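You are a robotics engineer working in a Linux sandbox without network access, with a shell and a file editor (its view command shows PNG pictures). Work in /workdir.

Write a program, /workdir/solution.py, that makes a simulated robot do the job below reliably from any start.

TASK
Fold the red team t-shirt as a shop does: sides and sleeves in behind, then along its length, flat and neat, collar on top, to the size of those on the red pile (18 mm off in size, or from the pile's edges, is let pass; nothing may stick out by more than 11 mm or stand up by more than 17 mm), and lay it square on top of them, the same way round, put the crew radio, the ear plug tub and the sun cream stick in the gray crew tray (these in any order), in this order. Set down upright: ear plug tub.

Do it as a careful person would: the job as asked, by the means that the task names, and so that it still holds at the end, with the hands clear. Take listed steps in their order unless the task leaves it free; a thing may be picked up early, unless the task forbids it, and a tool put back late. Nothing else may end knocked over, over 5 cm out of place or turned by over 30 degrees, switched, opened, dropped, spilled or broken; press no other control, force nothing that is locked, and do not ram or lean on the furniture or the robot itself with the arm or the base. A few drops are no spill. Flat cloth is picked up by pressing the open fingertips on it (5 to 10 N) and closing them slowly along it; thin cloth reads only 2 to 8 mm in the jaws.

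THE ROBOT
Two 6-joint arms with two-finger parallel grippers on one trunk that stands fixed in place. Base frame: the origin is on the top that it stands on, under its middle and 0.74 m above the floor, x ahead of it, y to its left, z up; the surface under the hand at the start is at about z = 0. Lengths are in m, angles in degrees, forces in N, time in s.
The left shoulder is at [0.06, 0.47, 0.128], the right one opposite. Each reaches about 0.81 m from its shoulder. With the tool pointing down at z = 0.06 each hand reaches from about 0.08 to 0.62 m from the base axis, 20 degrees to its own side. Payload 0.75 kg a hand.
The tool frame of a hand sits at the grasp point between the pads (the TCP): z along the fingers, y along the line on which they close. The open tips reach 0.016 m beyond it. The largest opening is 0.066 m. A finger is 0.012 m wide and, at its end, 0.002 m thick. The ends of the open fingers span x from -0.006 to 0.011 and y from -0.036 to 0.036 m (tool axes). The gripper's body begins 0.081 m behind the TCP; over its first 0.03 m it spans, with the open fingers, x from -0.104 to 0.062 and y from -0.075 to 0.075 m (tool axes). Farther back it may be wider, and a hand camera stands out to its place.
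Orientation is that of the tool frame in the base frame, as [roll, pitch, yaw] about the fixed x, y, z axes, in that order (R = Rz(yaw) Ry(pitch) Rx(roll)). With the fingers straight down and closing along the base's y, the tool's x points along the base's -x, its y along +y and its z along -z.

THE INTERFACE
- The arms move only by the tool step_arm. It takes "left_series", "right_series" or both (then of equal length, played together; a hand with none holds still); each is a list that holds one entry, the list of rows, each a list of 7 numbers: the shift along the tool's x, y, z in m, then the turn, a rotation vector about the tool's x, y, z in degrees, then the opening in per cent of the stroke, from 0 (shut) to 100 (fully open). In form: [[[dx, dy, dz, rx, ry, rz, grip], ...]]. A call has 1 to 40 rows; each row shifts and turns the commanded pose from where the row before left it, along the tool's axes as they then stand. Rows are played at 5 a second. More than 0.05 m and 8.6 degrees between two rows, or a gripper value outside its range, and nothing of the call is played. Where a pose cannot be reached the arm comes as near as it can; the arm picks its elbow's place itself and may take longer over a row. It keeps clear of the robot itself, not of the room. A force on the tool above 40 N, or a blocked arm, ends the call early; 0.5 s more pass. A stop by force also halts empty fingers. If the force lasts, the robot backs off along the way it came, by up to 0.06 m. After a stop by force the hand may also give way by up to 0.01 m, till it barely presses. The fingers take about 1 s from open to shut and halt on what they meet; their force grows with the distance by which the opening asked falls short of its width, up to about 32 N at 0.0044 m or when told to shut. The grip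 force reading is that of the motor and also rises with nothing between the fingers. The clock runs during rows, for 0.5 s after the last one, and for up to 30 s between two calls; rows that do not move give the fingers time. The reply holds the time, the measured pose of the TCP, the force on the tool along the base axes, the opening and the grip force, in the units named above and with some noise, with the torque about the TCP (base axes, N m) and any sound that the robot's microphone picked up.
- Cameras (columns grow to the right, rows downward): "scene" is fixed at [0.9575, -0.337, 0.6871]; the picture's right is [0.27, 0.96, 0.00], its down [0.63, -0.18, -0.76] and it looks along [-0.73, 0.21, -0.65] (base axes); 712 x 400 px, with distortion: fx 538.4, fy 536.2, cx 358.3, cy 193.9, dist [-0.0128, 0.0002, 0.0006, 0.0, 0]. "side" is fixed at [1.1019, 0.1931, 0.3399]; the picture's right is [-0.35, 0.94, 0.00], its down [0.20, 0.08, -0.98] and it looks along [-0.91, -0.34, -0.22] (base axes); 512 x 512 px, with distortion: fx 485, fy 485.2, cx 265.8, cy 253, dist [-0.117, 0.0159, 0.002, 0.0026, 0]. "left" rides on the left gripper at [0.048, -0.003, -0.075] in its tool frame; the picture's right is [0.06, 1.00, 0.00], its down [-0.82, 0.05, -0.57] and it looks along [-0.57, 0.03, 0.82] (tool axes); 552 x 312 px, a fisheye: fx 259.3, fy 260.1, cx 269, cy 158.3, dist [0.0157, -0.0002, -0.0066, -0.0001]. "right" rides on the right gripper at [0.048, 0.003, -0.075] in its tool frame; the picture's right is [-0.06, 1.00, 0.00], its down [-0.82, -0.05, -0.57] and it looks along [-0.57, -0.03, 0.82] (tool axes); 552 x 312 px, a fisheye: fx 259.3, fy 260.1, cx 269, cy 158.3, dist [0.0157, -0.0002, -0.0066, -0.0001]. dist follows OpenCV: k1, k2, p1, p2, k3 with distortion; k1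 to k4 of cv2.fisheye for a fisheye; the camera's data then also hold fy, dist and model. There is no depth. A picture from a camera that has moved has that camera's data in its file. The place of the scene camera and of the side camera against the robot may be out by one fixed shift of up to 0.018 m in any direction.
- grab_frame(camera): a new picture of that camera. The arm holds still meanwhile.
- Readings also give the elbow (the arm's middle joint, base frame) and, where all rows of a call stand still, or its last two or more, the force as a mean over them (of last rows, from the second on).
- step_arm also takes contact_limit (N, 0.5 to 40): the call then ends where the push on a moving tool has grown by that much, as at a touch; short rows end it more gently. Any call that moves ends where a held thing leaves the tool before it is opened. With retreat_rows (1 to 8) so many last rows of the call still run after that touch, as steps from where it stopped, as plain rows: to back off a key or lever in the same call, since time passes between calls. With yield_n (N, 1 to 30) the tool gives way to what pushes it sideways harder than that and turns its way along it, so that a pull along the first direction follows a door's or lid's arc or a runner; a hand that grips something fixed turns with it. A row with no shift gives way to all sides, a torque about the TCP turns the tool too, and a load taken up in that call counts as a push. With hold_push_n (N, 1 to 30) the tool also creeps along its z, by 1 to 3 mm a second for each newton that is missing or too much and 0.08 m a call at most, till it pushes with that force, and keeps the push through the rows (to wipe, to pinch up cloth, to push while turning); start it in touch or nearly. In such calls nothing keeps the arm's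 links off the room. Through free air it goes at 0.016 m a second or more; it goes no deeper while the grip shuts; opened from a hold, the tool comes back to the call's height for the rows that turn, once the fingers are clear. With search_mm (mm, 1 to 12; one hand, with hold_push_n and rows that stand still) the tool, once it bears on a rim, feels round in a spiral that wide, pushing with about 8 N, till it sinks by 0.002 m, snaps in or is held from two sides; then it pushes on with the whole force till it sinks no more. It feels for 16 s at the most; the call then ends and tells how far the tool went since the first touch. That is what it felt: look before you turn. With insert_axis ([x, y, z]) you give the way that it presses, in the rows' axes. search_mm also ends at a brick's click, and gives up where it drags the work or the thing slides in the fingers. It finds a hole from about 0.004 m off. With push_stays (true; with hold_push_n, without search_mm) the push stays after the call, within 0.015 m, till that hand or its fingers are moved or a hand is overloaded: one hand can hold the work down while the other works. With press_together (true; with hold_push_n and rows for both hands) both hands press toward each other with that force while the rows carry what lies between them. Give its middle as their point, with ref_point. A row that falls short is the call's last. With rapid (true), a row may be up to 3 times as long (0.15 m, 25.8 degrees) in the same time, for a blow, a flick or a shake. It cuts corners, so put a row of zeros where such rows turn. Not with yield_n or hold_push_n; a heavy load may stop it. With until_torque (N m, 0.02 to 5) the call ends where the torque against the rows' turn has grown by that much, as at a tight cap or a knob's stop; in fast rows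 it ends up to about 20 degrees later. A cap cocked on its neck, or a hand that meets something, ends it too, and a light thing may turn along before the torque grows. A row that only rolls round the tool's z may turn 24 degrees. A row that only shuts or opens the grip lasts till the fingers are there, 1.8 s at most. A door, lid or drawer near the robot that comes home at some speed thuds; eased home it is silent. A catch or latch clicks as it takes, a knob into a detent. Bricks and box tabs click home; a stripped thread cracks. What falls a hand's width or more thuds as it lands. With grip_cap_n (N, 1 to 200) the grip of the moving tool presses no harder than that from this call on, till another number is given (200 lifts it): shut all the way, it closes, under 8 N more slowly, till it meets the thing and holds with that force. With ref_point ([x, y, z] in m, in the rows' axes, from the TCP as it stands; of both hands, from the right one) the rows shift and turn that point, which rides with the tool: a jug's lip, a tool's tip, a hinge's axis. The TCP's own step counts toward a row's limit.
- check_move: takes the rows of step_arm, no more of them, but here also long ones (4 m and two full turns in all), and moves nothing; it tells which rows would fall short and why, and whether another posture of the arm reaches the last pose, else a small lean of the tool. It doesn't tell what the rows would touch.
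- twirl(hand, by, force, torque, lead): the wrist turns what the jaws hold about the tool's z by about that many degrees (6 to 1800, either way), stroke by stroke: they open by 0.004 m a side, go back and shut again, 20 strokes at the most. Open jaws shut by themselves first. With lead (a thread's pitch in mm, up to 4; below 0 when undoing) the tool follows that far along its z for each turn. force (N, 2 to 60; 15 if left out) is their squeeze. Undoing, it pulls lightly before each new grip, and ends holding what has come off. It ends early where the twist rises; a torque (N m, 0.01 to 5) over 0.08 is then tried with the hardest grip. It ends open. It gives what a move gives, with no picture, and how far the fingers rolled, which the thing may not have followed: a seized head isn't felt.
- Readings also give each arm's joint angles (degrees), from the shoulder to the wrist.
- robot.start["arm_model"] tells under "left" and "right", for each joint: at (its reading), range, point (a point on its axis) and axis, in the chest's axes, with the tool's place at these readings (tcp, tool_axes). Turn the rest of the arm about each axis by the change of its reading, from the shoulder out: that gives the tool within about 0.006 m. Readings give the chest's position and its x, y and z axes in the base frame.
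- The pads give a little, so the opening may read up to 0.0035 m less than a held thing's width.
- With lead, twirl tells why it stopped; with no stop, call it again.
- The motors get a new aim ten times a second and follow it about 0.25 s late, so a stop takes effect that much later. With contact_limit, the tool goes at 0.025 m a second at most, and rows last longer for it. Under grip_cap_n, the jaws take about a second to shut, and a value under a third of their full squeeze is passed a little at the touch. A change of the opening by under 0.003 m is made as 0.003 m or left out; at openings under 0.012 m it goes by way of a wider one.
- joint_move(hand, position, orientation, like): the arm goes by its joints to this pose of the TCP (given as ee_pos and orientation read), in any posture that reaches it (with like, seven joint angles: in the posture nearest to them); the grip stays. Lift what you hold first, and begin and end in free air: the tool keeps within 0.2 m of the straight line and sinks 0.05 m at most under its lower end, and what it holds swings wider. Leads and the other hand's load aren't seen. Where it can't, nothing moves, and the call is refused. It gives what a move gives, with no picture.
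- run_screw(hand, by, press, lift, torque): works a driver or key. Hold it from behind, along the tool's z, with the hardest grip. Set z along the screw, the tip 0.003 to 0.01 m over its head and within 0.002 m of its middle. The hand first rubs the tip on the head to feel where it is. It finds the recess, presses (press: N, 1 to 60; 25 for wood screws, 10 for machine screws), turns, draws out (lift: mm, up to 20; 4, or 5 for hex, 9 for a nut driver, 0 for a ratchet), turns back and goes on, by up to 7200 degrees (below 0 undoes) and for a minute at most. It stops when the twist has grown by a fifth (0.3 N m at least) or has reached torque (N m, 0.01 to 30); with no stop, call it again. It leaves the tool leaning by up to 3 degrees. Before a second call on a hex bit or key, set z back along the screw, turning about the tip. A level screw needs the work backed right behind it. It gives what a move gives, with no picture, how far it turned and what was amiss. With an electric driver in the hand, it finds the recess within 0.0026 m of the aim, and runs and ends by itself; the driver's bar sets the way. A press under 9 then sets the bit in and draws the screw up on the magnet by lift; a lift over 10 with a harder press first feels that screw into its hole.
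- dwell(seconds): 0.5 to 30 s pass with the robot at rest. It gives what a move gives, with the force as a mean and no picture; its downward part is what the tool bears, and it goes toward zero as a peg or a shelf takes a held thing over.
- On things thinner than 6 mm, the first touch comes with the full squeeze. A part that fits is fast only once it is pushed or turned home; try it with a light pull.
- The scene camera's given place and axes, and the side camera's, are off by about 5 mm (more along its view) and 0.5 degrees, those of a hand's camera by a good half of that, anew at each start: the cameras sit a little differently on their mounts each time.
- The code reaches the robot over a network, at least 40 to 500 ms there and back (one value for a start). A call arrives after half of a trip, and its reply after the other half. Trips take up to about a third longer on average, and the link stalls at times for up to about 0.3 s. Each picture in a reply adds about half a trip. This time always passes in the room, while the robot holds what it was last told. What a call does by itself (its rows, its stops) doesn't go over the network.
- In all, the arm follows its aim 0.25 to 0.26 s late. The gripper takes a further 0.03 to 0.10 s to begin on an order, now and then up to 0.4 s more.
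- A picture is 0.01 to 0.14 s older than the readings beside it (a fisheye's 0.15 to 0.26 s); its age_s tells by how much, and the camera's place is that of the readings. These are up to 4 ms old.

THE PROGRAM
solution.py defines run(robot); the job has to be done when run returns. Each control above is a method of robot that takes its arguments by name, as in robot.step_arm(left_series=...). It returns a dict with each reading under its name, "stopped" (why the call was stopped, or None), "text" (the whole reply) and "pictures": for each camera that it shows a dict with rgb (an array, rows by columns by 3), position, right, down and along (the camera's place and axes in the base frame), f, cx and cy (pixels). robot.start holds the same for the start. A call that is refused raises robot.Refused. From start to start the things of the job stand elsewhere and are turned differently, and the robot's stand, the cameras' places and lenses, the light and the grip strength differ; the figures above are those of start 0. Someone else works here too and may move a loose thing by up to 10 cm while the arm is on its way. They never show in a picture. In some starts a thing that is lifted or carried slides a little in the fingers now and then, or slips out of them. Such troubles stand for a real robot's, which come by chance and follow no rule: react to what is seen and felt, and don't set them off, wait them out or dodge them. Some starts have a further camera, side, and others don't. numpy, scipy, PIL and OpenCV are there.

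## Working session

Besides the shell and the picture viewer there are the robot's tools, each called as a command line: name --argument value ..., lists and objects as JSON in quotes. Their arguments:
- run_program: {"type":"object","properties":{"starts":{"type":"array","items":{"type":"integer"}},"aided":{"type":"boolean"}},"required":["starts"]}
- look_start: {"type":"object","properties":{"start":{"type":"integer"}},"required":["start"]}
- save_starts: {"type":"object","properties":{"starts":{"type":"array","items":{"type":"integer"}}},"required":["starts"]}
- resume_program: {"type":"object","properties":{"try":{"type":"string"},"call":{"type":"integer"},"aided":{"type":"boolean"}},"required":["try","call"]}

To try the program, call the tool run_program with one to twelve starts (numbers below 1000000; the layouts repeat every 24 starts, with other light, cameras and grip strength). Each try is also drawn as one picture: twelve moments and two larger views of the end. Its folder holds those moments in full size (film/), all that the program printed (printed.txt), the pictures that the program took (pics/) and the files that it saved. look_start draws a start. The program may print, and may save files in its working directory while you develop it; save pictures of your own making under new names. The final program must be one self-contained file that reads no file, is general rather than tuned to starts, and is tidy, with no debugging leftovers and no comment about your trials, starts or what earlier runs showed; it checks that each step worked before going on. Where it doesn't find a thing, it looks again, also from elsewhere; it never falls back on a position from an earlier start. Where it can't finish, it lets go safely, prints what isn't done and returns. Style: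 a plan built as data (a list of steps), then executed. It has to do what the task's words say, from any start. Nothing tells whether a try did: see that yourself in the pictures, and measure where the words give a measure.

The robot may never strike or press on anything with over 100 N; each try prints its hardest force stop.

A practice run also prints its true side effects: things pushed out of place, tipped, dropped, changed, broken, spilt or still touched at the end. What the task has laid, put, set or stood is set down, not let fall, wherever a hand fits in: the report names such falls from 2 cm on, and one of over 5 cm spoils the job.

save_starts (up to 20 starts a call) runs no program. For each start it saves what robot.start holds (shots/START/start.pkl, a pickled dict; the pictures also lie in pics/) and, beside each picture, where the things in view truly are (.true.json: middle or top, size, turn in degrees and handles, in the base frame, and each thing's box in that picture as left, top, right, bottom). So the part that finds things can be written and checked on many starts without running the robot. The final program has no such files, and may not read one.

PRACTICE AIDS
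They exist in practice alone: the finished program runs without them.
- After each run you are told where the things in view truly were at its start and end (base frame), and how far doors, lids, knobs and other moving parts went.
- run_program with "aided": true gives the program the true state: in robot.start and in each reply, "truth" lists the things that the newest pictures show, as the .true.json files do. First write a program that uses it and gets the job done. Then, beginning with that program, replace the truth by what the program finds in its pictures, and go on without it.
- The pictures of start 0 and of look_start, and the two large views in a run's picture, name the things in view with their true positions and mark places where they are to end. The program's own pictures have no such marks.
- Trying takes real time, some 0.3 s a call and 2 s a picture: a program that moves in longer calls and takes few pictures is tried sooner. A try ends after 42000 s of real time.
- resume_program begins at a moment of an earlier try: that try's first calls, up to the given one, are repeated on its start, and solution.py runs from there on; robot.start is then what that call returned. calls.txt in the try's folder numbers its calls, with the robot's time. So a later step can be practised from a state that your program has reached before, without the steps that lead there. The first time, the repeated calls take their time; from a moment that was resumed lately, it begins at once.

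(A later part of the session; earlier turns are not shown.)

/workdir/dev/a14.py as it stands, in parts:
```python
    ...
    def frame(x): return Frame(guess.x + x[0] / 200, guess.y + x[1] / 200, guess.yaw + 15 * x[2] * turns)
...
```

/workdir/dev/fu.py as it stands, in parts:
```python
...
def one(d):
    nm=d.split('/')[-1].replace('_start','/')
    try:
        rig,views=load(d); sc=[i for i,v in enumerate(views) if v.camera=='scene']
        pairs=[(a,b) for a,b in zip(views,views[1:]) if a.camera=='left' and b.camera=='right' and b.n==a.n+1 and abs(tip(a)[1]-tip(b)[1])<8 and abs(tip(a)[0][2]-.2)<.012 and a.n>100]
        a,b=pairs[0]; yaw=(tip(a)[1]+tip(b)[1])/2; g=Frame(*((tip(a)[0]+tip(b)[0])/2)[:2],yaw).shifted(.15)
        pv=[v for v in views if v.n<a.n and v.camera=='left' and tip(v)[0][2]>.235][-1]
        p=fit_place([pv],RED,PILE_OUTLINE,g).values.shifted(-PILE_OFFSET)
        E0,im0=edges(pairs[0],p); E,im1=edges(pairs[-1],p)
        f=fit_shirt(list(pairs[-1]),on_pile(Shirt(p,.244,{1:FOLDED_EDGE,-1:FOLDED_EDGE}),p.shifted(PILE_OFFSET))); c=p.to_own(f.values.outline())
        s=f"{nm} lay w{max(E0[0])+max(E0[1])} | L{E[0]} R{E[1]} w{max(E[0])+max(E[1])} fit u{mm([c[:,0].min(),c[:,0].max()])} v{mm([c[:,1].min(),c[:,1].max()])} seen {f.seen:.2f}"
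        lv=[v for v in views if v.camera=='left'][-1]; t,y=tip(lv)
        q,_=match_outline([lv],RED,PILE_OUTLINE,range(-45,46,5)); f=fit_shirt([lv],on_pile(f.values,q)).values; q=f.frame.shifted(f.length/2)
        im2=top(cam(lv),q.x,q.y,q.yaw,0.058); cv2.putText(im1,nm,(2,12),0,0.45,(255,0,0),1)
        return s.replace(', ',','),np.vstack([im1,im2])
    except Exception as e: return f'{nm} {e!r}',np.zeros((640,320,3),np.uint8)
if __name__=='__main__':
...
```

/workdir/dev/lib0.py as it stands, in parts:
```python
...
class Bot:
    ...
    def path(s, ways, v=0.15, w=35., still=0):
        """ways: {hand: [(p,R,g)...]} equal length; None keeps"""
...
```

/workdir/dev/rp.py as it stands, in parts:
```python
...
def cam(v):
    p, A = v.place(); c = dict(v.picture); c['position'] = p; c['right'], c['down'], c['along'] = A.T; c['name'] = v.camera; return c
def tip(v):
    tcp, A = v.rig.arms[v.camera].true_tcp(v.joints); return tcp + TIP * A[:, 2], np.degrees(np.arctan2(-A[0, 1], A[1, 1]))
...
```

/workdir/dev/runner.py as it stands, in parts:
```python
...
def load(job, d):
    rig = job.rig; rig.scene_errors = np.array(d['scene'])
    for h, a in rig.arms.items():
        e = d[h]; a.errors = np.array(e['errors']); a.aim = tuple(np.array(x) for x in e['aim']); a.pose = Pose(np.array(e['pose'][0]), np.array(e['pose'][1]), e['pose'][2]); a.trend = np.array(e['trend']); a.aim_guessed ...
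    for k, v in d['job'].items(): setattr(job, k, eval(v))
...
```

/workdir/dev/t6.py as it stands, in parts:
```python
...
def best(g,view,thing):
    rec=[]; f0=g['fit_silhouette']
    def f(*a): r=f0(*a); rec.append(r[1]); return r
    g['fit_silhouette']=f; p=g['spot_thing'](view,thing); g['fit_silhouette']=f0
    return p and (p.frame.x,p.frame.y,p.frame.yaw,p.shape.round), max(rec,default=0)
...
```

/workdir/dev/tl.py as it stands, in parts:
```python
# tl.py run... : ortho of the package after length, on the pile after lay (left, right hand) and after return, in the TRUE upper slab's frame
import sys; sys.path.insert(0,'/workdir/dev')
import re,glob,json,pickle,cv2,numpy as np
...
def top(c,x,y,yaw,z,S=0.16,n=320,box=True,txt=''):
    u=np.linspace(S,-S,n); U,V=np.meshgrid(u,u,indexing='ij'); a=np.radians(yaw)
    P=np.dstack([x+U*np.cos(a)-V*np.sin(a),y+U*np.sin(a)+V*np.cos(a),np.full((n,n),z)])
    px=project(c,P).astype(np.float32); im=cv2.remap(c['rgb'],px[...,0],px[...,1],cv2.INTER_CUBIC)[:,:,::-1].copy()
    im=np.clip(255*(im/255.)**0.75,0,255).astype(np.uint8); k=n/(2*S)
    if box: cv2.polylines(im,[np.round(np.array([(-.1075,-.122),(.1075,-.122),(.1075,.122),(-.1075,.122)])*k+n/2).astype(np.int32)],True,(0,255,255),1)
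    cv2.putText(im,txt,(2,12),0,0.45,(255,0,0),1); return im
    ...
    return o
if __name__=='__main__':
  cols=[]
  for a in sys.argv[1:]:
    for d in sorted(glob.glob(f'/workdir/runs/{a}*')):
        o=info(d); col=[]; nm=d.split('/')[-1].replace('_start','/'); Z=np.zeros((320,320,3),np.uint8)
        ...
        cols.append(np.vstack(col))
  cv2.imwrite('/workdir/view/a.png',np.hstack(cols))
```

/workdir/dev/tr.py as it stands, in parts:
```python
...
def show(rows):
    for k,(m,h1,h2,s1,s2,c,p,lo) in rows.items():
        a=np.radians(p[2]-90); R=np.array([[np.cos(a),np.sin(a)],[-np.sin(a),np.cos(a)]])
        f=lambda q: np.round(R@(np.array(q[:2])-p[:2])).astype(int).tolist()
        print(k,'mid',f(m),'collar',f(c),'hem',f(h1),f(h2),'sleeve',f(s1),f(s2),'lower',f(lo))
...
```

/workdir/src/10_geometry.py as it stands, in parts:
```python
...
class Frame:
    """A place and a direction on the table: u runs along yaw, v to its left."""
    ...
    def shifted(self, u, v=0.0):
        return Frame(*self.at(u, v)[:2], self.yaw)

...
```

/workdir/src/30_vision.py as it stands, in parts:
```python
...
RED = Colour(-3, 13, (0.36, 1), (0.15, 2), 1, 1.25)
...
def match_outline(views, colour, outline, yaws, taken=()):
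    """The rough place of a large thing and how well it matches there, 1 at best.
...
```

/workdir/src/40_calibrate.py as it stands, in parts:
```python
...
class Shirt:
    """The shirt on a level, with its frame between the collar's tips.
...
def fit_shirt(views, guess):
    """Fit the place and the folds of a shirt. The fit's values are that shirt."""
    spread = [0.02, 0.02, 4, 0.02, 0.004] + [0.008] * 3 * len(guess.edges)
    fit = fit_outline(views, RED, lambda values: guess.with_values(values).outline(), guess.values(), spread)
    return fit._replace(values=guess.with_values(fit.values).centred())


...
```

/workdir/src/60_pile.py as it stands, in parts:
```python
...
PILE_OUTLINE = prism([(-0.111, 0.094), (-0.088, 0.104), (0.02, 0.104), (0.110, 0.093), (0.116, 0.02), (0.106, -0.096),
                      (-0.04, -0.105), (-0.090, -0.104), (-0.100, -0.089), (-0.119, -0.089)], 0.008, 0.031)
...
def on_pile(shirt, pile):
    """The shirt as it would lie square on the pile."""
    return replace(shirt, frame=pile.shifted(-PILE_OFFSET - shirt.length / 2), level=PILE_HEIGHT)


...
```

```bash
cd /workdir && cat dev/runner.py | head -90; grep -h "TRUE red" runs/076_*/log.txt | tail -3 | cut -c1-400; python3 - <<'E'
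import json,glob
f=sorted(glob.glob('shots/0/pics/*scene*.true.json')+glob.glob('shots/0/*scene*.true.json'))[0]
d=json.load(open(f)); L=d if isinstance(d,list) else d.get('things',d)
for t in L:
    if 'shirt' in t['name']: print(t)
E
ls runs/097_start242/film runs/097_start242/pics | tail -70 | tr '\n' ' '
```

```text
# ======================= dev runner =======================
import pickle, json, time, sys
from numpy import array
np.set_printoptions(linewidth=200, suppress=True, precision=4)
T0 = time.time(); VIEWS = []; CK = None; ONLY = None; STOP = None; SNAP = True; VERBOSE = True; SIDES = ('length', 'lay')
LOG = open('log.txt', 'w')
def P(*a):
    print(*a, file=LOG, flush=True)
    if str(a[0]).startswith(('Not done', '== end', '   STOP', '   REFUSED')): print(*a, flush=True)
def mm(x): return np.round(np.asarray(x, float) * 1e3).astype(int).tolist()
def fr(f): return f'({f.x*1e3:.0f},{f.y*1e3:.0f},{f.yaw:.1f})' if f else 'None'
def sh(s): return f'{fr(s.frame)} len {s.length*1e3:.0f} skew {s.skew*1e3:.0f} ' + ' '.join(f'{k}:{mm(v)}' for k, v in s.edges.items())
class Counted:
    def __init__(s, robot, n=0): s._r = robot; s.n = n; s.start = robot.start; s.Refused = robot.Refused; s.truth = robot.start.get('truth'); s.merged = {}
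    def __getattr__(s, name):
        f = getattr(s._r, name)
        def g(*a, **k):
            s.n += 1
            try: r = f(*a, **k)
            except s._r.Refused as e: P('   REFUSED', name, e); raise
            if r.get('truth'):
                s.truth = r['truth']
                if r.get('pictures'): s.merged.update({(t['name'], 'folded' in t['name'] and t['centre'][2] > 0.02): t for t in r['truth'] if 'centre' in t})
            if r.get('stopped') or 'out of reach' in r['text']: P('   STOP', s.n, name, r.get('stopped'), '|', r['text'][:300].replace('\n', ' '))
            if r.get('sound') or r.get('heard'): P('   SOUND', s.n, r.get('sound') or r.get('heard'))
            return r
        return g
def say(rig, tag, hands=HANDS):
    L = rig.reply
    P(f"   {tag} #{rig.robot.n} t={L['time_s']:.1f} " + ' | '.join(f"{h[0]} {mm(rig.where(h).tip)} e{mm(rig.where(h).tip-rig.arms[h].pose.tip)} F{np.round(L[h+'_ft_force']).astype(int).tolist()} w{L[h+'_width']*1e3:.1f}" for h in hands))
def _wrap():
    g = globals()
    pp0 = g['push_pile']
    def pp(job, face, push, longest):
        P(f'   PUSH way {face.way} len {min(longest, push.length)*1e3:.0f}/{push.length*1e3:.0f} bend {push.first:.1f} {push.last:.1f} slant {push.slant:.1f} from {fr(job.pile)}'); pp0(job, face, push, longest); P('      -> pile', fr(job.pile))
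    g['push_pile'] = pp
    look0, play0, fs0, fp0, st0, mo0 = Rig.look, Rig.play, g['fit_shirt'], g['fit_place'], g['spot_thing'], g['match_outline']
    def look(rig, camera):
        v = look0(rig, camera); p, A = v.place(); c = dict(v.picture); c['position'] = p; c['right'], c['down'], c['along'] = A.T; c['name'] = camera; c['truth'] = rig.robot.truth; c['call'] = rig.robot.n
        VIEWS.append(c); return v
    def play(rig, rows, **o):
        r = play0(rig, rows, **o)
        if VERBOSE and min(p[-1].tip[2] for p in rows.values()) < 0.075 or any(rig.arms[h].pose.opening == 0 for h in rows): say(rig, sys._getframe(3).f_code.co_name[:10] if sys._getframe(2).f_code.co_name == 'move' else sys._getframe(1).f_code.co_name[:10], list(rows))
        return r
    def fs(views, guess):
        f = fs0(views, guess); P(f'   shirt guess {sh(guess)}\n   shirt fit   {sh(f.values)} misfit {f.misfit:.1f} seen {f.seen:.2f} [view {len(VIEWS)-1}]'); return f
    def fp(views, colour, outline, guess):
        f = fp0(views, colour, outline, guess); P(f"   {'pile' if colour is RED else 'tray'} guess {fr(guess)} fit {fr(f.values)} misfit {f.misfit:.1f} seen {f.seen:.2f} [view {len(VIEWS)-1}]"); return f
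    def st(view, thing):
        r = st0(view, thing); P(f"   spot {thing.name} {fr(r.frame) + ('' if r.shape is thing.shapes[0] else ' LYING') if r else None} [view {len(VIEWS)-1}]"); return r
    def mo(*a, **k):
        r = mo0(*a, **k); P(f'   match {fr(r[0])} {r[1]:.2f}'); return r
    Rig.look, Rig.play, g['fit_shirt'], g['fit_place'], g['spot_thing'], g['match_outline'] = look, play, fs, fp, st, mo
def snap(rig, cams=('scene', 'side')):
    for c in cams:
        if c in rig.robot.start['pictures'] or c == 'scene':
            try: rig.look(c)
            except rig.robot.Refused: pass
def save(job, name, done):
    rig = job.rig
    with np.printoptions(precision=17, suppress=False):
        d = dict(call=rig.robot.n, done=sorted(x for x in done if x), scene=rig.scene_errors.tolist(), job={k: repr(getattr(job, k)) for k in ('shirt', 'pile', 'pile_home')})
    for h, a in rig.arms.items():
        d[h] = dict(errors=a.errors.tolist(), aim=[x.tolist() for x in a.aim], pose=[a.pose.tip.tolist(), a.pose.axes.tolist(), float(a.pose.opening)], trend=a.trend.tolist())
    json.dump(d, open(f'ck_{name}.json', 'w'))
def load(job, d):
    rig = job.rig; rig.scene_errors = np.array(d['scene'])
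    for h, a in rig.arms.items():
        e = d[h]; a.errors = np.array(e['errors']); a.aim = tuple(np.array(x) for x in e['aim']); a.pose = Pose(np.array(e['pose'][0]), np.array(e['pose'][1]), e['pose'][2]); a.trend = np.array(e['trend']); a.aim_guessed = False
    for k, v in d['job'].items(): setattr(job, k, eval(v))
def truths(rig):
    for t in rig.robot.merged.values():
        if t['name'] == 'red team t-shirt': P('   TRUE shirt corners', [mm(p) for p in t['corners']], 'own', [mm(p) for p in t['own_corners']], 'neck', mm(t['neck']), 'top', t['top_z'])
        elif any(k in t['name'] for k in ('folded', 'pile', 'tray', 'radio', 'tub', 'stick')) and 'centre' in t: P('   TRUE', t['name'], mm(t['centre']), t.get('yaw'), t.get('tilt', ''))
def run(robot):
    _wrap()
    job, done = Job(Rig(Counted(robot, CK['call'] if CK else 0))), {None}
    if CK: load(job, CK); done |= set(CK['done'])
    for step in PLAN:
        if step.name in done or (ONLY and step.name not in ONLY): continue
        if step.needs not in done and not ONLY: P('Not done:', step.what); continue
        P(f"== {step.name} t={job.rig.reply['time_s']:.0f} real={time.time()-T0:.0f} call={job.rig.robot.n}"); VIEWS.clear(); ok = True
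        try:
            perform(job, step); done.add(step.name)
        except (Failed, robot.Refused) as trouble:
            P(f'Not done: {step.what} ({trouble})'); ok = False; snap(job.rig); let_go(job.rig)
        finally:
            if step.name in SIDES and job.shirt: sides(job)
            if SNAP and step.name not in ('shirt', 'pile', 'stick', 'tub', 'radio'): snap(job.rig); truths(job.rig)
{'name': 'red team t-shirt', 'centre': [0.321, 0.1, 0.002], 'corners': [[0.581, 0.282, 0.003], [0.194, 0.374, 0.003], [0.194, -0.174, 0.003], [0.581, -0.082, 0.002]], 'top_z': 0.007, 'own_corners': [[0.581, -0.082, 0.002], [0.581, 0.282, 0.003], [0.194, 0.374, 0.003], [0.194, -0.174, 0.003]], 'lies_open': 1.0, 'neck': [0.097, 0.1, 0.002], 'box': [330, 139, 675, 361]}
126_left.json 126_left.png 132_left.json 132_left.png 138_left.json 138_left.png 141_left.json 141_left.png 142_right.json 142_right.png 145_left.json 145_left.png 146_right.json 146_right.png 147_scene.json 147_scene.png 155_left.json 155_left.png 156_right.json 156_right.png 168_left.json 168_left.png 169_right.json 169_right.png 178_left.json 178_left.png 186_left.json 186_left.png 194_left.json 194_left.png 200_left.json 200_left.png 206_left.json 206_left.png 209_right.json 209_right.png 212_right.json 212_right.png 217_right.json 217_right.png 219_right.json 219_right.png 225_right.json 225_right.png 227_right.json 227_right.png 231_right.json 231_right.png 235_right.json 235_right.png 237_right.json 237_right.png 243_right.json 243_right.png 245_right.json 245_right.png 249_right.json 249_right.png 253_right.json 253_right.png 255_right.json 255_right.png 262_right.json 262_right.png 264_right.json 264_right.png 266_right.json 266_right.png 268_right.json 268_right.png 
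```

```bash
cd /workdir && cat src/50_fold.py
```

```text
# ---------------------------------------------------------------- folding

FOLDED_LENGTH = 0.254
# For each side, from the shirt's axis, at the shoulder and at the hem. The outer flap's fold opens a little when lifted.
FOLD_LINE = {-1: np.array([0.094, 0.0945]), 1: np.array([0.086, 0.0945])}
FOLDED_EDGE = np.array([0.096, 0.0955, 0.0975])     # where a folded side ends: at the shoulder, half way, at the hem
COLLAR_X = 0.07                 # as near as the hands can work beside the trunk
AXIS_Y = {-1: -0.016, 1: 0.03}  # after each side fold, so that both hands reach the next grips
LAYING_DRAG = np.array([0.025, 0.045])          # keeps the body taut, off the flap, while that is laid
CREEP = 0.016                   # how far a fold ends beyond the fingertips that laid it
UNROLLING = 0.33                # the share of a drag by which the other side's fold rolls open
CLOTH_IN_JAWS = 0.002
FULL_SQUEEZE, EASY_SQUEEZE = 200, 10


def in_turn(points):
    """Way points that name both hands' poses, as one way for each hand."""
    return {hand: [point[hand] for point in points] for hand in points[0]}


def closing(pose):
    """Rows that shut the fingers slowly. The hand stirs a little, so that no row waits for the fingers."""
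    rows = [pose._replace(opening=opening) for opening in np.arange(pose.opening - 0.007, 0.0125, -0.007)]
    return rows + [rows[-1]._replace(opening=0, tip=rows[-1].tip + 0.0002 * (-1) ** i * UP) for i in range(4)]


def work_cloth(rig, rows, **options):
    """Play rows, and tell whether these hands then have cloth.

    One layer that escapes the jaws stops the robot; it goes on as long as they hold more.
    """
    while True:
        stop = rig.play(rows, **options)
        held = all(rig.width(hand) >= CLOTH_IN_JAWS for hand in rows)
        if stop and "left the tool" not in stop.reason:
            raise Blocked(f"the move ended early: {stop.reason}")
        if not stop or not held:
            return held
        rows = stop.rows_left


def carry(rig, way, rapid=False, **pace):
    """Move pinched cloth with an easy grip. Under a hard one it can work into a pad and cling to it."""
    if not work_cloth(rig, rig.route(in_turn(way), **pace), grip_cap_n=EASY_SQUEEZE, rapid=rapid):
        raise Failed("the shirt has slipped out of the fingers")


def check_unmoved(job, views):
    """Look for the shirt anew if these views have it elsewhere than it was."""
    before = job.shirt
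    frame, _ = match_outline(views + [job.rig.look("scene")], RED, before.own_outline(), [before.frame.yaw],
                             [placed(PILE_OUTLINE, job.pile)])
    if np.abs(before.frame.to_own(frame.at(0, 0))).max() > 0.018:
        if np.abs(find_shirt(job, replace(before, frame=frame)).outline() - before.outline()).max() > 0.018:
            raise Moved("the shirt keeps being moved")
        job.shirt = before


def pinch(job, grips, opening):
    """Press the open fingertips on the cloth and close them slowly along it, harder if that brings up nothing."""
    rig = job.rig
    check_unmoved(job, look_from(rig, {hand: Pose(grip.tip + 0.10 * UP, grip.axes, STROKE) for hand, grip in grips.items()}))
    depth = 0.006
    for _ in range(4):
        rig.move({hand: [Pose(grip.tip + 0.022 * UP, grip.axes, opening)] for hand, grip in grips.items()}, speed=0.2, rest=1)
        rows = rig.route({hand: [Pose(grip.tip - depth * UP, grip.axes)] for hand, grip in grips.items()}, speed=0.05, rest=1)
        rows = {hand: poses + closing(poses[-1]) for hand, poses in rows.items()}
        rows = rig.route({hand: [Pose(grip.tip + 0.008 * UP)] for hand, grip in grips.items()}, speed=0.05, rest=1, start=rows)
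        try:
            if work_cloth(rig, rows, grip_cap_n=FULL_SQUEEZE):
                return
        except Blocked:
            continue
        depth = min(depth + 0.0045, 0.015)
        grips = {hand: grip for hand, grip in grips.items() if rig.width(hand) < CLOTH_IN_JAWS}
    raise Failed("the cloth does not come up between the fingers")


def leave_fold(rig, outward):
    """Let go of a fold that has been laid down, away from the cloth."""
    rig.move({hand: [Pose(arm.pose.tip + away * outward + rise * UP, None, opening)
                     for away, rise, opening in ((0.004, 0, 0.019), (0.012, 0, 0.026), (0.022, 0.006, None),
                                                 (0.03, 0.03, None), (0.025, 0.12, None))]
              for hand, arm in rig.arms.items()}, speed=0.12)
    rig.park()


def draw_near(job):
    """Slide the open shirt toward the robot under the fingertips, to leave room for the pile beyond it."""
    rig = job.rig
    for _ in range(3):
        frame = job.shirt.frame
        goal = Frame(min(frame.x, COLLAR_X), np.clip(frame.y, 0, 0.1), np.clip(frame.yaw, -2, 2))
        if np.all(np.abs(np.subtract(astuple(frame), astuple(goal))) < [0.015, 0.012, 3]):
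            return
        way = [{hand: Pose(place.at(0.12, 0.12 * arm.side, z), tool_axes(place.yaw), STROKE) for hand, arm in rig.arms.items()}
               for place, z in ((frame, 0.1), (frame, 0.02), (frame, -0.003), (goal, -0.003), (goal, 0.02), (goal, 0.1))]
        rig.move(in_turn(way[:2]), speed=TRAVEL)
        rig.move(in_turn(way[2:5]), speed=0.06)
        rig.move(in_turn(way[5:]), speed=TRAVEL)
        find_shirt(job, Shirt(goal))
    raise Failed("the shirt does not slide")


def fold_side(job, side):
    """Lift the fold line at shoulder and hem till side and sleeve hang, then lay the line outward over them."""
    if not job.shirt.edges:
        draw_near(job)
    rig, shirt, frame = job.rig, job.shirt, job.shirt.frame
    shoulder_u, hem_u = 0.055, SHIRT_LENGTH - 0.039
    drag = max(side * (AXIS_Y[side] - frame.y) - CREEP, *LAYING_DRAG)
    line = FOLD_LINE[side]
    if shirt.edges:
        line = line + np.clip((FOLDED_EDGE - shirt.edges[-side])[::2], -0.008, 0.008) - UNROLLING * (drag - 0.04)
    flap = [SLEEVE_HALF_WIDTH, BODY_HALF_WIDTH] - line
    height, travel = flap + [0.012, 0.035], flap + [0.022, 0.06]
    hands = HANDS[::-side]      # at the shoulder, at the hem
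    spots = [frame.at(u, side * v, CLOTH_Z) for u, v in zip((shoulder_u, hem_u), line)]
    leans = [rig.arms[hand].lean_to_reach(spot, frame.yaw) for hand, spot in zip(hands, spots)]

    def taut(inward, z, slack, roll):
        """Both hands, with the fold line stretched between them."""
        v = side * (line - inward)
        run = np.sqrt((hem_u - shoulder_u + 0.003 - 0.6 * slack) ** 2 - (v[1] - v[0]) ** 2 - (z[1] - z[0]) ** 2)
        tilt, yaw = np.degrees(np.arctan2([z[0] - z[1], v[1] - v[0]], run)) + [0, frame.yaw]
        return {hands[0]: Pose(frame.at(hem_u + slack - run, v[0], z[0]), tool_axes(yaw, leans[0] - tilt)),
                hands[1]: Pose(frame.at(hem_u + slack, v[1], z[1]), tool_axes(yaw, leans[1] - tilt / 2, -side * roll))}

    pinch(job, {hand: Pose(spot, tool_axes(frame.yaw, lean)) for hand, spot, lean in zip(hands, spots, leans)}, 0.04)
    up = [taut((travel - LAYING_DRAG) * share ** 1.6, 0.011 + (height - 0.011) * share, 0.005 * share, 30 * share)
          for share in (0.2, 0.45, 0.72, 1)]
    down = [taut(travel * (1 - out) - LAYING_DRAG, height + (0.013 - height) * sunk, 0.005 * (1 - out), 30 * min(1, 2.4 - 2 * out))
            for out, sunk in ((0.12, 0.14), (0.4, 0.62), (0.6, 0.76), (0.8, 0.88), (1, 1))]
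    carry(rig, up, speed=0.17, rest=1)
    carry(rig, down + [taut(-drag, np.full(2, 0.013), 0, 12)], speed=0.15)
    leave_fold(rig, heading(frame.yaw + side * 90))
    find_shirt(job, replace(shirt, frame=frame.shifted(0, side * (drag + CREEP)), edges={**shirt.edges, side: FOLDED_EDGE}))


# The stroke that gathers the lower half under the upper one: the fold's way along the shirt, and its height.
GATHERING_STROKE = [(-0.025, 0.04), (-0.07, 0.09), (-0.135, 0.118), (-0.235, 0.125), (-0.14, 0.118), (-0.065, 0.08),
                    (-0.028, 0.035), (-0.017, 0.02)]


def across(rig, shirt, frame, along, z, spread=0.0):
    """Both hands on a line across the shirt, each near its side and closing along the shirt."""
    return {hand: Pose(frame.at(along, arm.side * (shirt.edge(arm.side, FOLDED_LENGTH) - 0.02 + spread), z),
                       tool_axes(frame.yaw - 90 * arm.side, 33)) for hand, arm in rig.arms.items()}


def fold_length(job):
    """Lift the shirt across its middle, draw the lower half in behind the upper one and lay the fold down again."""
    rig, shirt, frame = job.rig, job.shirt, job.shirt.frame
    pinch(job, across(rig, shirt, frame, FOLDED_LENGTH, CLOTH_Z), 0.05)
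    carry(rig, [across(rig, shirt, frame, FOLDED_LENGTH + along, z, 0.002) for along, z in GATHERING_STROKE], speed=0.17)
    leave_fold(rig, heading(frame.yaw))
    edges = {side: shirt.edge(side, np.linspace(SHOULDER_U, FOLDED_LENGTH, 3)) + 0.002 for side in shirt.edges}
    find_shirt(job, Shirt(frame.shifted(0.01), FOLDED_LENGTH - 0.01, edges))
```

```bash
cd /workdir && cat > dev/so.py <<'E'
# so.py run: outline of the finished stack from the looks during the return (median of several views): size and stick-out per side
import sys; sys.path.insert(0,'/workdir/dev')
from rp import *
from tl import top
from multiprocessing import Pool
def redmask(im):
    im=im.astype(float); red=(im[...,2]>1.25*im[...,1])&(im[...,2]>45); dark=(im.max(-1)<110)&~red
    return red,ndimage.binary_dilation(ndimage.binary_opening(dark,iterations=2),iterations=3)
def one(d):
    nm=d.split('/')[-1].replace('_start','/')
    try:
        rig,views=load(d)
        pairs=[(a,b) for a,b in zip(views,views[1:]) if a.camera=='left' and b.camera=='right' and b.n==a.n+1 and abs(tip(a)[1]-tip(b)[1])<8 and abs(tip(a)[0][2]-.2)<.012 and a.n>100]
        lv=[v for v in views if v.camera=='left' and v.n>pairs[-1][1].n][-3:]
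        S=Shirt(Frame(0,0,0),.244,{1:np.array([.11,.106,.1]),-1:np.array([.11,.106,.1])}); R=[];W=[]
        for v in lv:
            q,_=match_outline([v],RED,PILE_OUTLINE,range(-45,46,5)); f=fit_shirt([v],on_pile(S,q)).values; q=f.frame.shifted(f.length/2+.008)
            im=top(cam(v),q.x,q.y,q.yaw,0.052,box=False); r,k=redmask(im); R.append(r&~k); W.append(~k)
        m=np.sum(R,0)>0.5*np.maximum(np.sum(W,0),0.5); m=ndimage.binary_fill_holes(ndimage.binary_opening(m)); L,n=ndimage.label(m); m=L==L[160,160]
        P=(160-np.argwhere(m)).astype(float); best=None
        for a in np.radians(np.arange(-8,8.1,.25)):
            Q=P@np.array([[np.cos(a),-np.sin(a)],[np.sin(a),np.cos(a)]]); ar=np.ptp(Q,axis=0).prod()
            if best is None or ar<best[0]: best=ar,Q,a
        size=np.ptp(best[1],axis=0)+1; out=[]
        Q=P
        for ax,s in ((0,-1),(0,1),(1,1),(1,-1)):
            o=np.round(Q[:,1-ax]); e=np.array([(s*Q[o==k,ax]).max() for k in np.unique(o)]); out.append(int(e.max()-np.median(e)))
        cs,_=cv2.findContours(m.astype(np.uint8),0,1); cv2.drawContours(im,cs,-1,(0,255,255),1); cv2.putText(im,nm,(2,12),0,0.45,(255,0,0),1)
        return f'{nm} size {size[0]:.0f}x{size[1]:.0f} fill {m.sum()/size.prod():.2f} beyond median edge: near,far,left,right {out}',im
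    except Exception as e: return f'{nm} {e!r}',np.zeros((320,320,3),np.uint8)
if __name__=='__main__':
    ds=[d for a in sys.argv[1:] for d in sorted(glob.glob(f'/workdir/runs/{a}*'))]
    rows=Pool(4).map(one,ds); print('\n'.join(r[0] for r in rows)); ims=[r[1] for r in rows]
    while len(ims)%4: ims.append(np.zeros_like(ims[0]))
    cv2.imwrite('/workdir/view/a.png',np.vstack([np.hstack(ims[i:i+4]) for i in range(0,len(ims),4)]))
E
OMP_NUM_THREADS=1 timeout 560 python3 dev/so.py 097; sed -n 90,140p dev/runner.py
```

```text
097/240 size 247x211 fill 0.93 beyond median edge: near,far,left,right [3, 2, 4, 6]
097/241 size 251x221 fill 0.90 beyond median edge: near,far,left,right [8, 2, 8, 7]
097/242 size 252x225 fill 0.88 beyond median edge: near,far,left,right [9, 4, 6, 14]
097/243 size 253x223 fill 0.88 beyond median edge: near,far,left,right [12, 3, 8, 8]
097/244 size 252x218 fill 0.90 beyond median edge: near,far,left,right [12, 2, 7, 7]
097/245 size 247x211 fill 0.92 beyond median edge: near,far,left,right [7, 2, 5, 6]
097/246 size 252x227 fill 0.86 beyond median edge: near,far,left,right [13, 9, 11, 12]
097/247 size 251x225 fill 0.89 beyond median edge: near,far,left,right [11, 1, 6, 9]
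097/248 size 250x217 fill 0.91 beyond median edge: near,far,left,right [7, 1, 11, 6]
097/249 size 254x217 fill 0.88 beyond median edge: near,far,left,right [12, 1, 7, 11]
097/250 size 247x223 fill 0.90 beyond median edge: near,far,left,right [4, 2, 9, 9]
097/251 size 257x226 fill 0.87 beyond median edge: near,far,left,right [15, 7, 9, 13]
            if SNAP and step.name not in ('shirt', 'pile', 'stick', 'tub', 'radio'): snap(job.rig); truths(job.rig)
            pickle.dump(VIEWS, open(step.name + '.pkl', 'wb')); save(job, step.name, done)
        if step.name == 'shirt' and ok: P('   open shirt', sh(job.shirt))
        if step.name == STOP or (not ok and STOP): break
    P(f"== end t={job.rig.reply['time_s']:.0f} real={time.time()-T0:.0f} call={job.rig.robot.n}")
def sides(job, near=True):
    """low views of the shirt from both sides and from the collar end"""
    rig, s = job.rig, job.shirt; f = s.frame; z = s.level + 0.035
    mid = min(s.length, 0.3) / 2
    try:
        look_from(rig, {h: Pose(f.at(mid, a.side * 0.22, z + 0.12), tool_axes(f.yaw - 90 * a.side, 0), STROKE) for h, a in rig.arms.items()})
        look_from(rig, {h: Pose(f.at(mid, a.side * 0.19, z + 0.03), tool_axes(f.yaw - 90 * a.side, 25), STROKE) for h, a in rig.arms.items()})
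        rig.move({h: [Pose(f.at(mid, a.side * 0.22, z + 0.14))] for h, a in rig.arms.items()}, speed=TRAVEL)
        rig.park()
        if s.level:
            look_from(rig, {'left': Pose(f.at(-0.10, 0, z + 0.1), tool_axes(f.yaw, 0), STROKE)})
            look_from(rig, {'left': Pose(f.at(-0.09, 0, z + 0.03), tool_axes(f.yaw, 22), STROKE)})
            rig.move({'left': [Pose(f.at(-0.09, 0, z + 0.15))]}, speed=TRAVEL); rig.park(['left'])
    except Failed as e: P('   sides failed', e)
```

View /workdir/view/a.png

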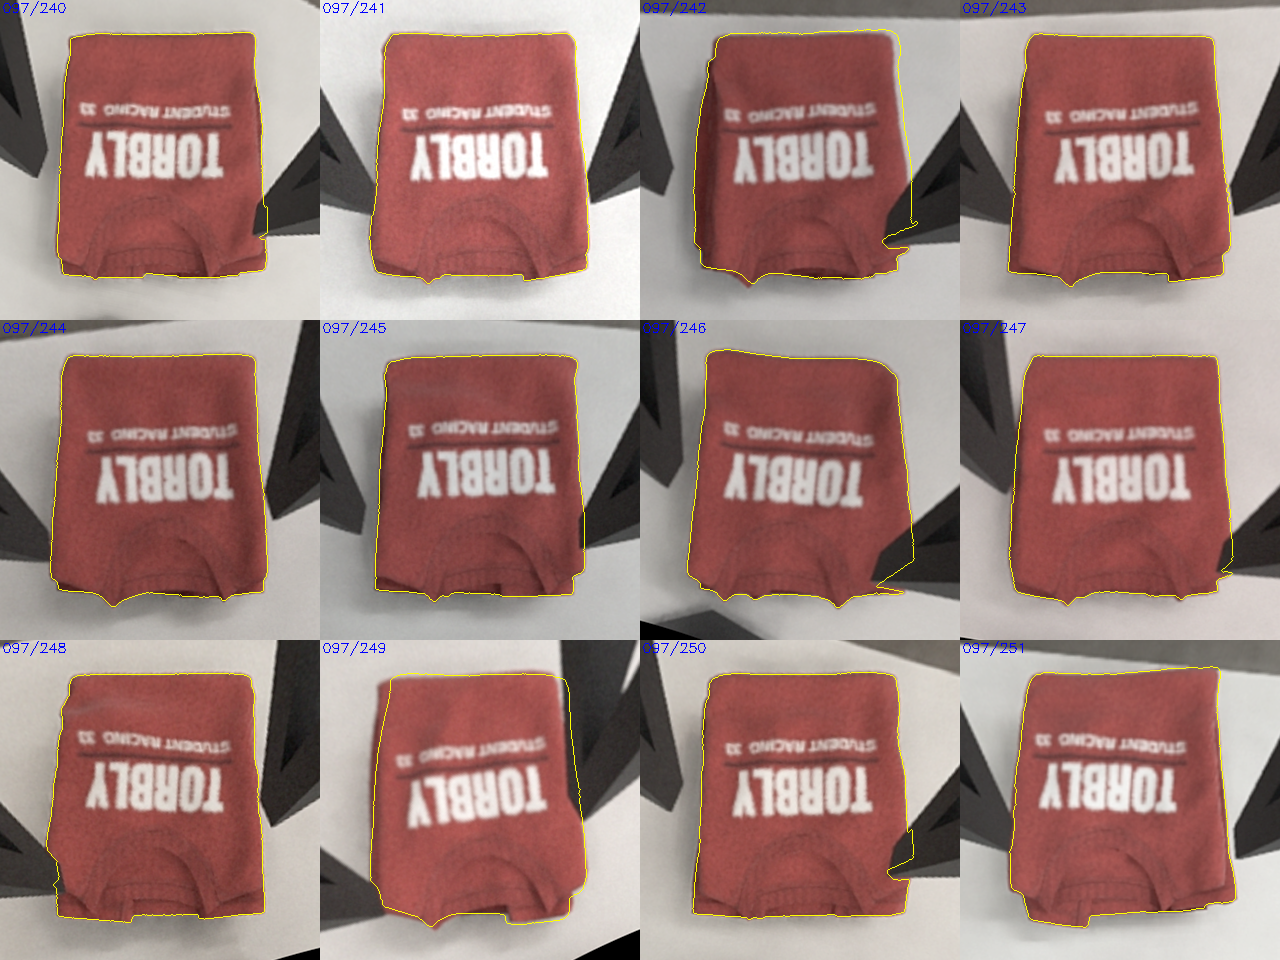

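```bash
cd /workdir && cat dev/fs.py; grep -n "class Shirt" -A48 src/30_vision.py | head -90; grep -n "def fit_shirt" -A28 src/*.py | cut -d- -f3- ; grep -n "def find_shirt" -A26 src/*.py | cut -d- -f3-
```

```text
# fs.py run... : unaided runs; shirt after left fold and after length fold
import sys; sys.path.insert(0,'/workdir/dev')
from rp import *
from tl import top
from multiprocessing import Pool
def one(d):
    nm=d.split('/')[-1].replace('_start','/')
    try:
        rig,views=load(d)
        pairs=[(a,b) for a,b in zip(views,views[1:]) if a.camera=='left' and b.camera=='right' and b.n==a.n+1 and abs(tip(a)[1]-tip(b)[1])>160 and abs(tip(a)[0][2]-.22)<.012]
        long=[p for p in pairs if tip(p[0])[0][0]>.27]; short=[p for p in pairs if tip(p[0])[0][0]<.27]
        s=nm; ims=[]
        for p,L,E in ((long[-1],SHIRT_LENGTH,FOLDED_EDGE),(short[0],.244,FOLDED_EDGE)):
            m=(tip(p[0])[0]+tip(p[1])[0])/2; f=fit_shirt(list(p),Shirt(Frame(m[0]-L/2,m[1],0),L,{-1:E,1:E})).values; s+=' | '+sh(f)
            q=f.frame.shifted(.122); ims.append(np.hstack([top(cam(p[0]),q.x,q.y,q.yaw,.012)[:,:160],top(cam(p[1]),q.x,q.y,q.yaw,.012)[:,160:]]))
        cv2.putText(ims[0],nm,(2,12),0,0.45,(255,0,0),1)
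        return s.replace(', ',','),np.vstack(ims)
    except Exception as e: return f'{nm} {e!r}',np.zeros((640,320,3),np.uint8)
if __name__=='__main__':
    ds=[d for a in sys.argv[1:] for d in sorted(glob.glob(f'/workdir/runs/{a}*'))]
    rows=Pool(2).map(one,ds); print('\n'.join(r[0] for r in rows)); ims=[r[1] for r in rows]
    while len(ims)%6: ims.append(np.zeros_like(ims[0]))
    cv2.imwrite('/workdir/view/a.png',np.vstack([np.hstack(ims[i:i+6]) for i in range(0,len(ims),6)]))
src/40_calibrate.py:64:def fit_shirt(views, guess):
    """Fit the place and the folds of a shirt. The fit's values are that shirt."""
    spread = [0.02, 0.02, 4, 0.02, 0.004] + [0.008] * 3 * len(guess.edges)
    fit = fit_outline(views, RED, lambda values: guess.with_values(values).outline(), guess.values(), spread)
    return fit._replace(values=guess.with_values(fit.values).centred())


def find_shirt(job, expected):
    """Look at the shirt from both sides, and from elsewhere if need be, and note how it lies."""
    rig, views = job.rig, []
    for shift, height, yaw in ((0, 0.22, 90), (-0.08, 0.26, 50), (0.06, 0.18, 100)):
        poses = {}
        for hand, arm in rig.arms.items():
            v = 0.06 + (expected.edges[arm.side][1] if arm.side in expected.edges else BODY_HALF_WIDTH)
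            poses[hand] = Pose(expected.frame.at(expected.length / 2 + shift, arm.side * v, height),
                               tool_axes(expected.frame.yaw - arm.side * yaw, 8), STROKE)
        views += look_from(rig, poses)
        fit = fit_shirt(views, expected)
        if fit.seen < 0.6:
            yaws = expected.frame.yaw + np.arange(-20, 21, 4)
            frame, _ = match_outline(views, RED, expected.own_outline(), yaws, [placed(PILE_OUTLINE, job.pile)])
            fit = fit_shirt(views, replace(expected, frame=frame))
        if fit.seen >= 0.6:
            job.shirt = fit.values
            return job.shirt
    raise Failed("the shirt does not have the outline that it should have")


# ---------------------------------------------------------------- calibration on the open shirt
src/40_calibrate.py:71:def find_shirt(job, expected):
    """Look at the shirt from both sides, and from elsewhere if need be, and note how it lies."""
    rig, views = job.rig, []
    for shift, height, yaw in ((0, 0.22, 90), (-0.08, 0.26, 50), (0.06, 0.18, 100)):
        poses = {}
        for hand, arm in rig.arms.items():
            v = 0.06 + (expected.edges[arm.side][1] if arm.side in expected.edges else BODY_HALF_WIDTH)
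            poses[hand] = Pose(expected.frame.at(expected.length / 2 + shift, arm.side * v, height),
                               tool_axes(expected.frame.yaw - arm.side * yaw, 8), STROKE)
        views += look_from(rig, poses)
        fit = fit_shirt(views, expected)
        if fit.seen < 0.6:
            yaws = expected.frame.yaw + np.arange(-20, 21, 4)
            frame, _ = match_outline(views, RED, expected.own_outline(), yaws, [placed(PILE_OUTLINE, job.pile)])
            fit = fit_shirt(views, replace(expected, frame=frame))
        if fit.seen >= 0.6:
            job.shirt = fit.values
            return job.shirt
    raise Failed("the shirt does not have the outline that it should have")


# ---------------------------------------------------------------- calibration on the open shirt

# Looks for the left hand, mirrored for the right: u, v, height, yaw, lean, roll.
SEARCH_LOOKS = [(0.20, 0.18, 0.24, -20, -10, 0), (0.34, 0.24, 0.26, -60, -5, 0), (0.20, 0.36, 0.28, 0, -10, 0)]
CALIBRATION_LOOKS = [(0.10, 0.14, 0.22, 0, -15, 0), (0.16, 0.20, 0.13, 35, 0, 0), (0.05, 0.06, 0.08, 0, 0, 0),
                     (0.16, 0.16, 0.12, -40, 0, 22), (0.26, 0.20, 0.17, -85, 0, 0), (0.36, 0.22, 0.10, -110, 10, 0),
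```

```bash
cd /workdir && cat > dev/tr097.py <<'E'
from tr import show
R={
240:[(347,552),(263,448),(221,514),(343,472),(283,589),(244,504),(335,548,119),(335,548)],
241:[(365,496),(237,440),(238,546),(313,436),(328,550),(250,491),(359,494,91),(359,493)],
242:[(423,396),(303,365),(301,410),(384,311),(374,452),(309,397),(413,407,90),(413,406)],
243:[(417,474),(287,432),(295,528),(369,417),(389,526),(303,476),(412,474,89),(412,477)],
244:[(405,487),(277,457),(290,532),(345,445),(373,550),(290,493),(398,489,82),(398,498)],
245:[(400,479),(277,447),(273,509),(350,415),(365,540),(289,461),(391,481,95),(387,479)],
246:[(332,500),(252,396),(211,466),(335,433),(255,496),(223,459),(322,500,122),(321,499)],
247:[(383,480),(280,401),(245,489),(351,405),(330,509),(276,440),(378,474,111),(377,472)],
248:[(370,472),(235,469),(255,545),(306,434),(354,539),(269,509),(361,473,75),(360,479)],
249:[(374,530),(242,524),(265,598),(316,469),(343,576),(262,543),(365,532,81),(363,540)],
250:[(402,481),(294,402),(266,490),(382,408),(356,528),(296,447),(393,480,108),(389,473)],
251:[(429,501),(313,438),(286,532),(383,445),(382,550),(320,504),(421,497,96),(418,494)]}
if __name__=='__main__': show(R)
E
python3 dev/tr097.py; OMP_NUM_THREADS=1 timeout 500 python3 dev/fs.py 097
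```

```text
240 mid [12, -2] collar [-101, 6] hem [-111, -53] [-116, 26] sleeve [-30, -70] [-26, 61] lower [0, 0]
241 mid [6, 2] collar [-109, -1] hem [-123, -52] [-120, 54] sleeve [-47, -57] [-30, 57] lower [0, -1]
242 mid [10, -11] collar [-104, -10] hem [-110, -42] [-112, 3] sleeve [-29, -96] [-39, 45] lower [0, -1]
243 mid [5, 0] collar [-109, 0] hem [-124, -44] [-118, 52] sleeve [-42, -58] [-24, 52] lower [0, 3]
244 mid [7, -1] collar [-108, -11] hem [-115, -49] [-113, 28] sleeve [-46, -51] [-33, 57] lower [-1, 9]
245 mid [9, -3] collar [-103, -11] hem [-117, -24] [-115, 38] sleeve [-47, -62] [-21, 61] lower [-4, -2]
246 mid [8, -5] collar [-106, 18] hem [-114, -51] [-112, 30] sleeve [-24, -64] [-59, 32] lower [-1, 0]
247 mid [7, 4] collar [-107, 5] hem [-118, -33] [-119, 62] sleeve [-50, -55] [-32, 50] lower [-2, -2]
248 mid [9, 1] collar [-98, 11] hem [-121, -36] [-121, 42] sleeve [-43, -52] [-24, 62] lower [-3, 6]
249 mid [9, -1] collar [-103, -5] hem [-120, -27] [-109, 50] sleeve [-39, -70] [-29, 40] lower [-3, 8]
250 mid [9, -2] collar [-102, -1] hem [-118, -44] [-118, 49] sleeve [-33, -65] [-20, 57] lower [-6, -5]
251 mid [8, 3] collar [-100, 18] hem [-114, -47] [-131, 49] sleeve [-43, -48] [-33, 57] lower [-3, -3]
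097/240 | (83,34,1.0) len 492 skew -2 -1:[92,93,102] 1:[94,91,103] | (98,33,1.1) len 234 skew -0 -1:[90,103,91] 1:[88,108,89]
097/241 | (84,38,0.6) len 492 skew -1 -1:[93,95,101] 1:[96,89,103] | (94,49,-3.7) len 243 skew -9 -1:[81,114,88] 1:[89,97,96]
097/242 | (85,14,0.8) len 492 skew 1 -1:[90,86,94] 1:[90,88,94] | (98,18,-0.3) len 237 skew 0 -1:[89,95,88] 1:[87,98,86]
097/243 | (84,36,1.4) len 494 skew -2 -1:[91,95,101] 1:[93,92,103] | (90,39,-0.4) len 245 skew -2 -1:[88,104,90] 1:[89,102,91]
097/244 | (77,42,0.7) len 494 skew -1 -1:[92,95,102] 1:[92,96,101] | (83,50,-0.9) len 245 skew -3 -1:[85,107,91] 1:[89,101,94]
097/245 | (81,46,-0.2) len 492 skew 1 -1:[91,96,97] 1:[93,92,99] | (93,46,-0.9) len 240 skew -3 -1:[89,101,91] 1:[89,100,91]
097/246 | (82,30,2.0) len 495 skew -1 -1:[93,92,99] 1:[94,89,101] | (95,36,0.6) len 241 skew 3 -1:[85,104,92] 1:[88,99,95]
097/247 | (82,35,1.1) len 493 skew -0 -1:[95,95,103] 1:[96,94,103] | (91,40,-0.7) len 243 skew -4 -1:[93,102,94] 1:[93,102,93]
097/248 | (68,44,0.3) len 497 skew -2 -1:[95,97,98] 1:[97,93,100] | (88,48,-1.7) len 236 skew -4 -1:[92,101,90] 1:[90,104,89]
097/249 | (81,36,1.8) len 493 skew -4 -1:[89,93,101] 1:[90,91,102] | (93,35,1.7) len 241 skew -0 -1:[90,94,88] 1:[85,106,82]
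097/250 | (83,41,0.1) len 494 skew -3 -1:[93,94,102] 1:[94,93,103] | (96,39,0.7) len 240 skew -2 -1:[90,104,92] 1:[91,102,93]
097/251 | (80,34,1.4) len 496 skew -0 -1:[95,93,99] 1:[94,96,98] | (90,40,-1.1) len 242 skew -4 -1:[88,106,92] 1:[91,98,95]
```

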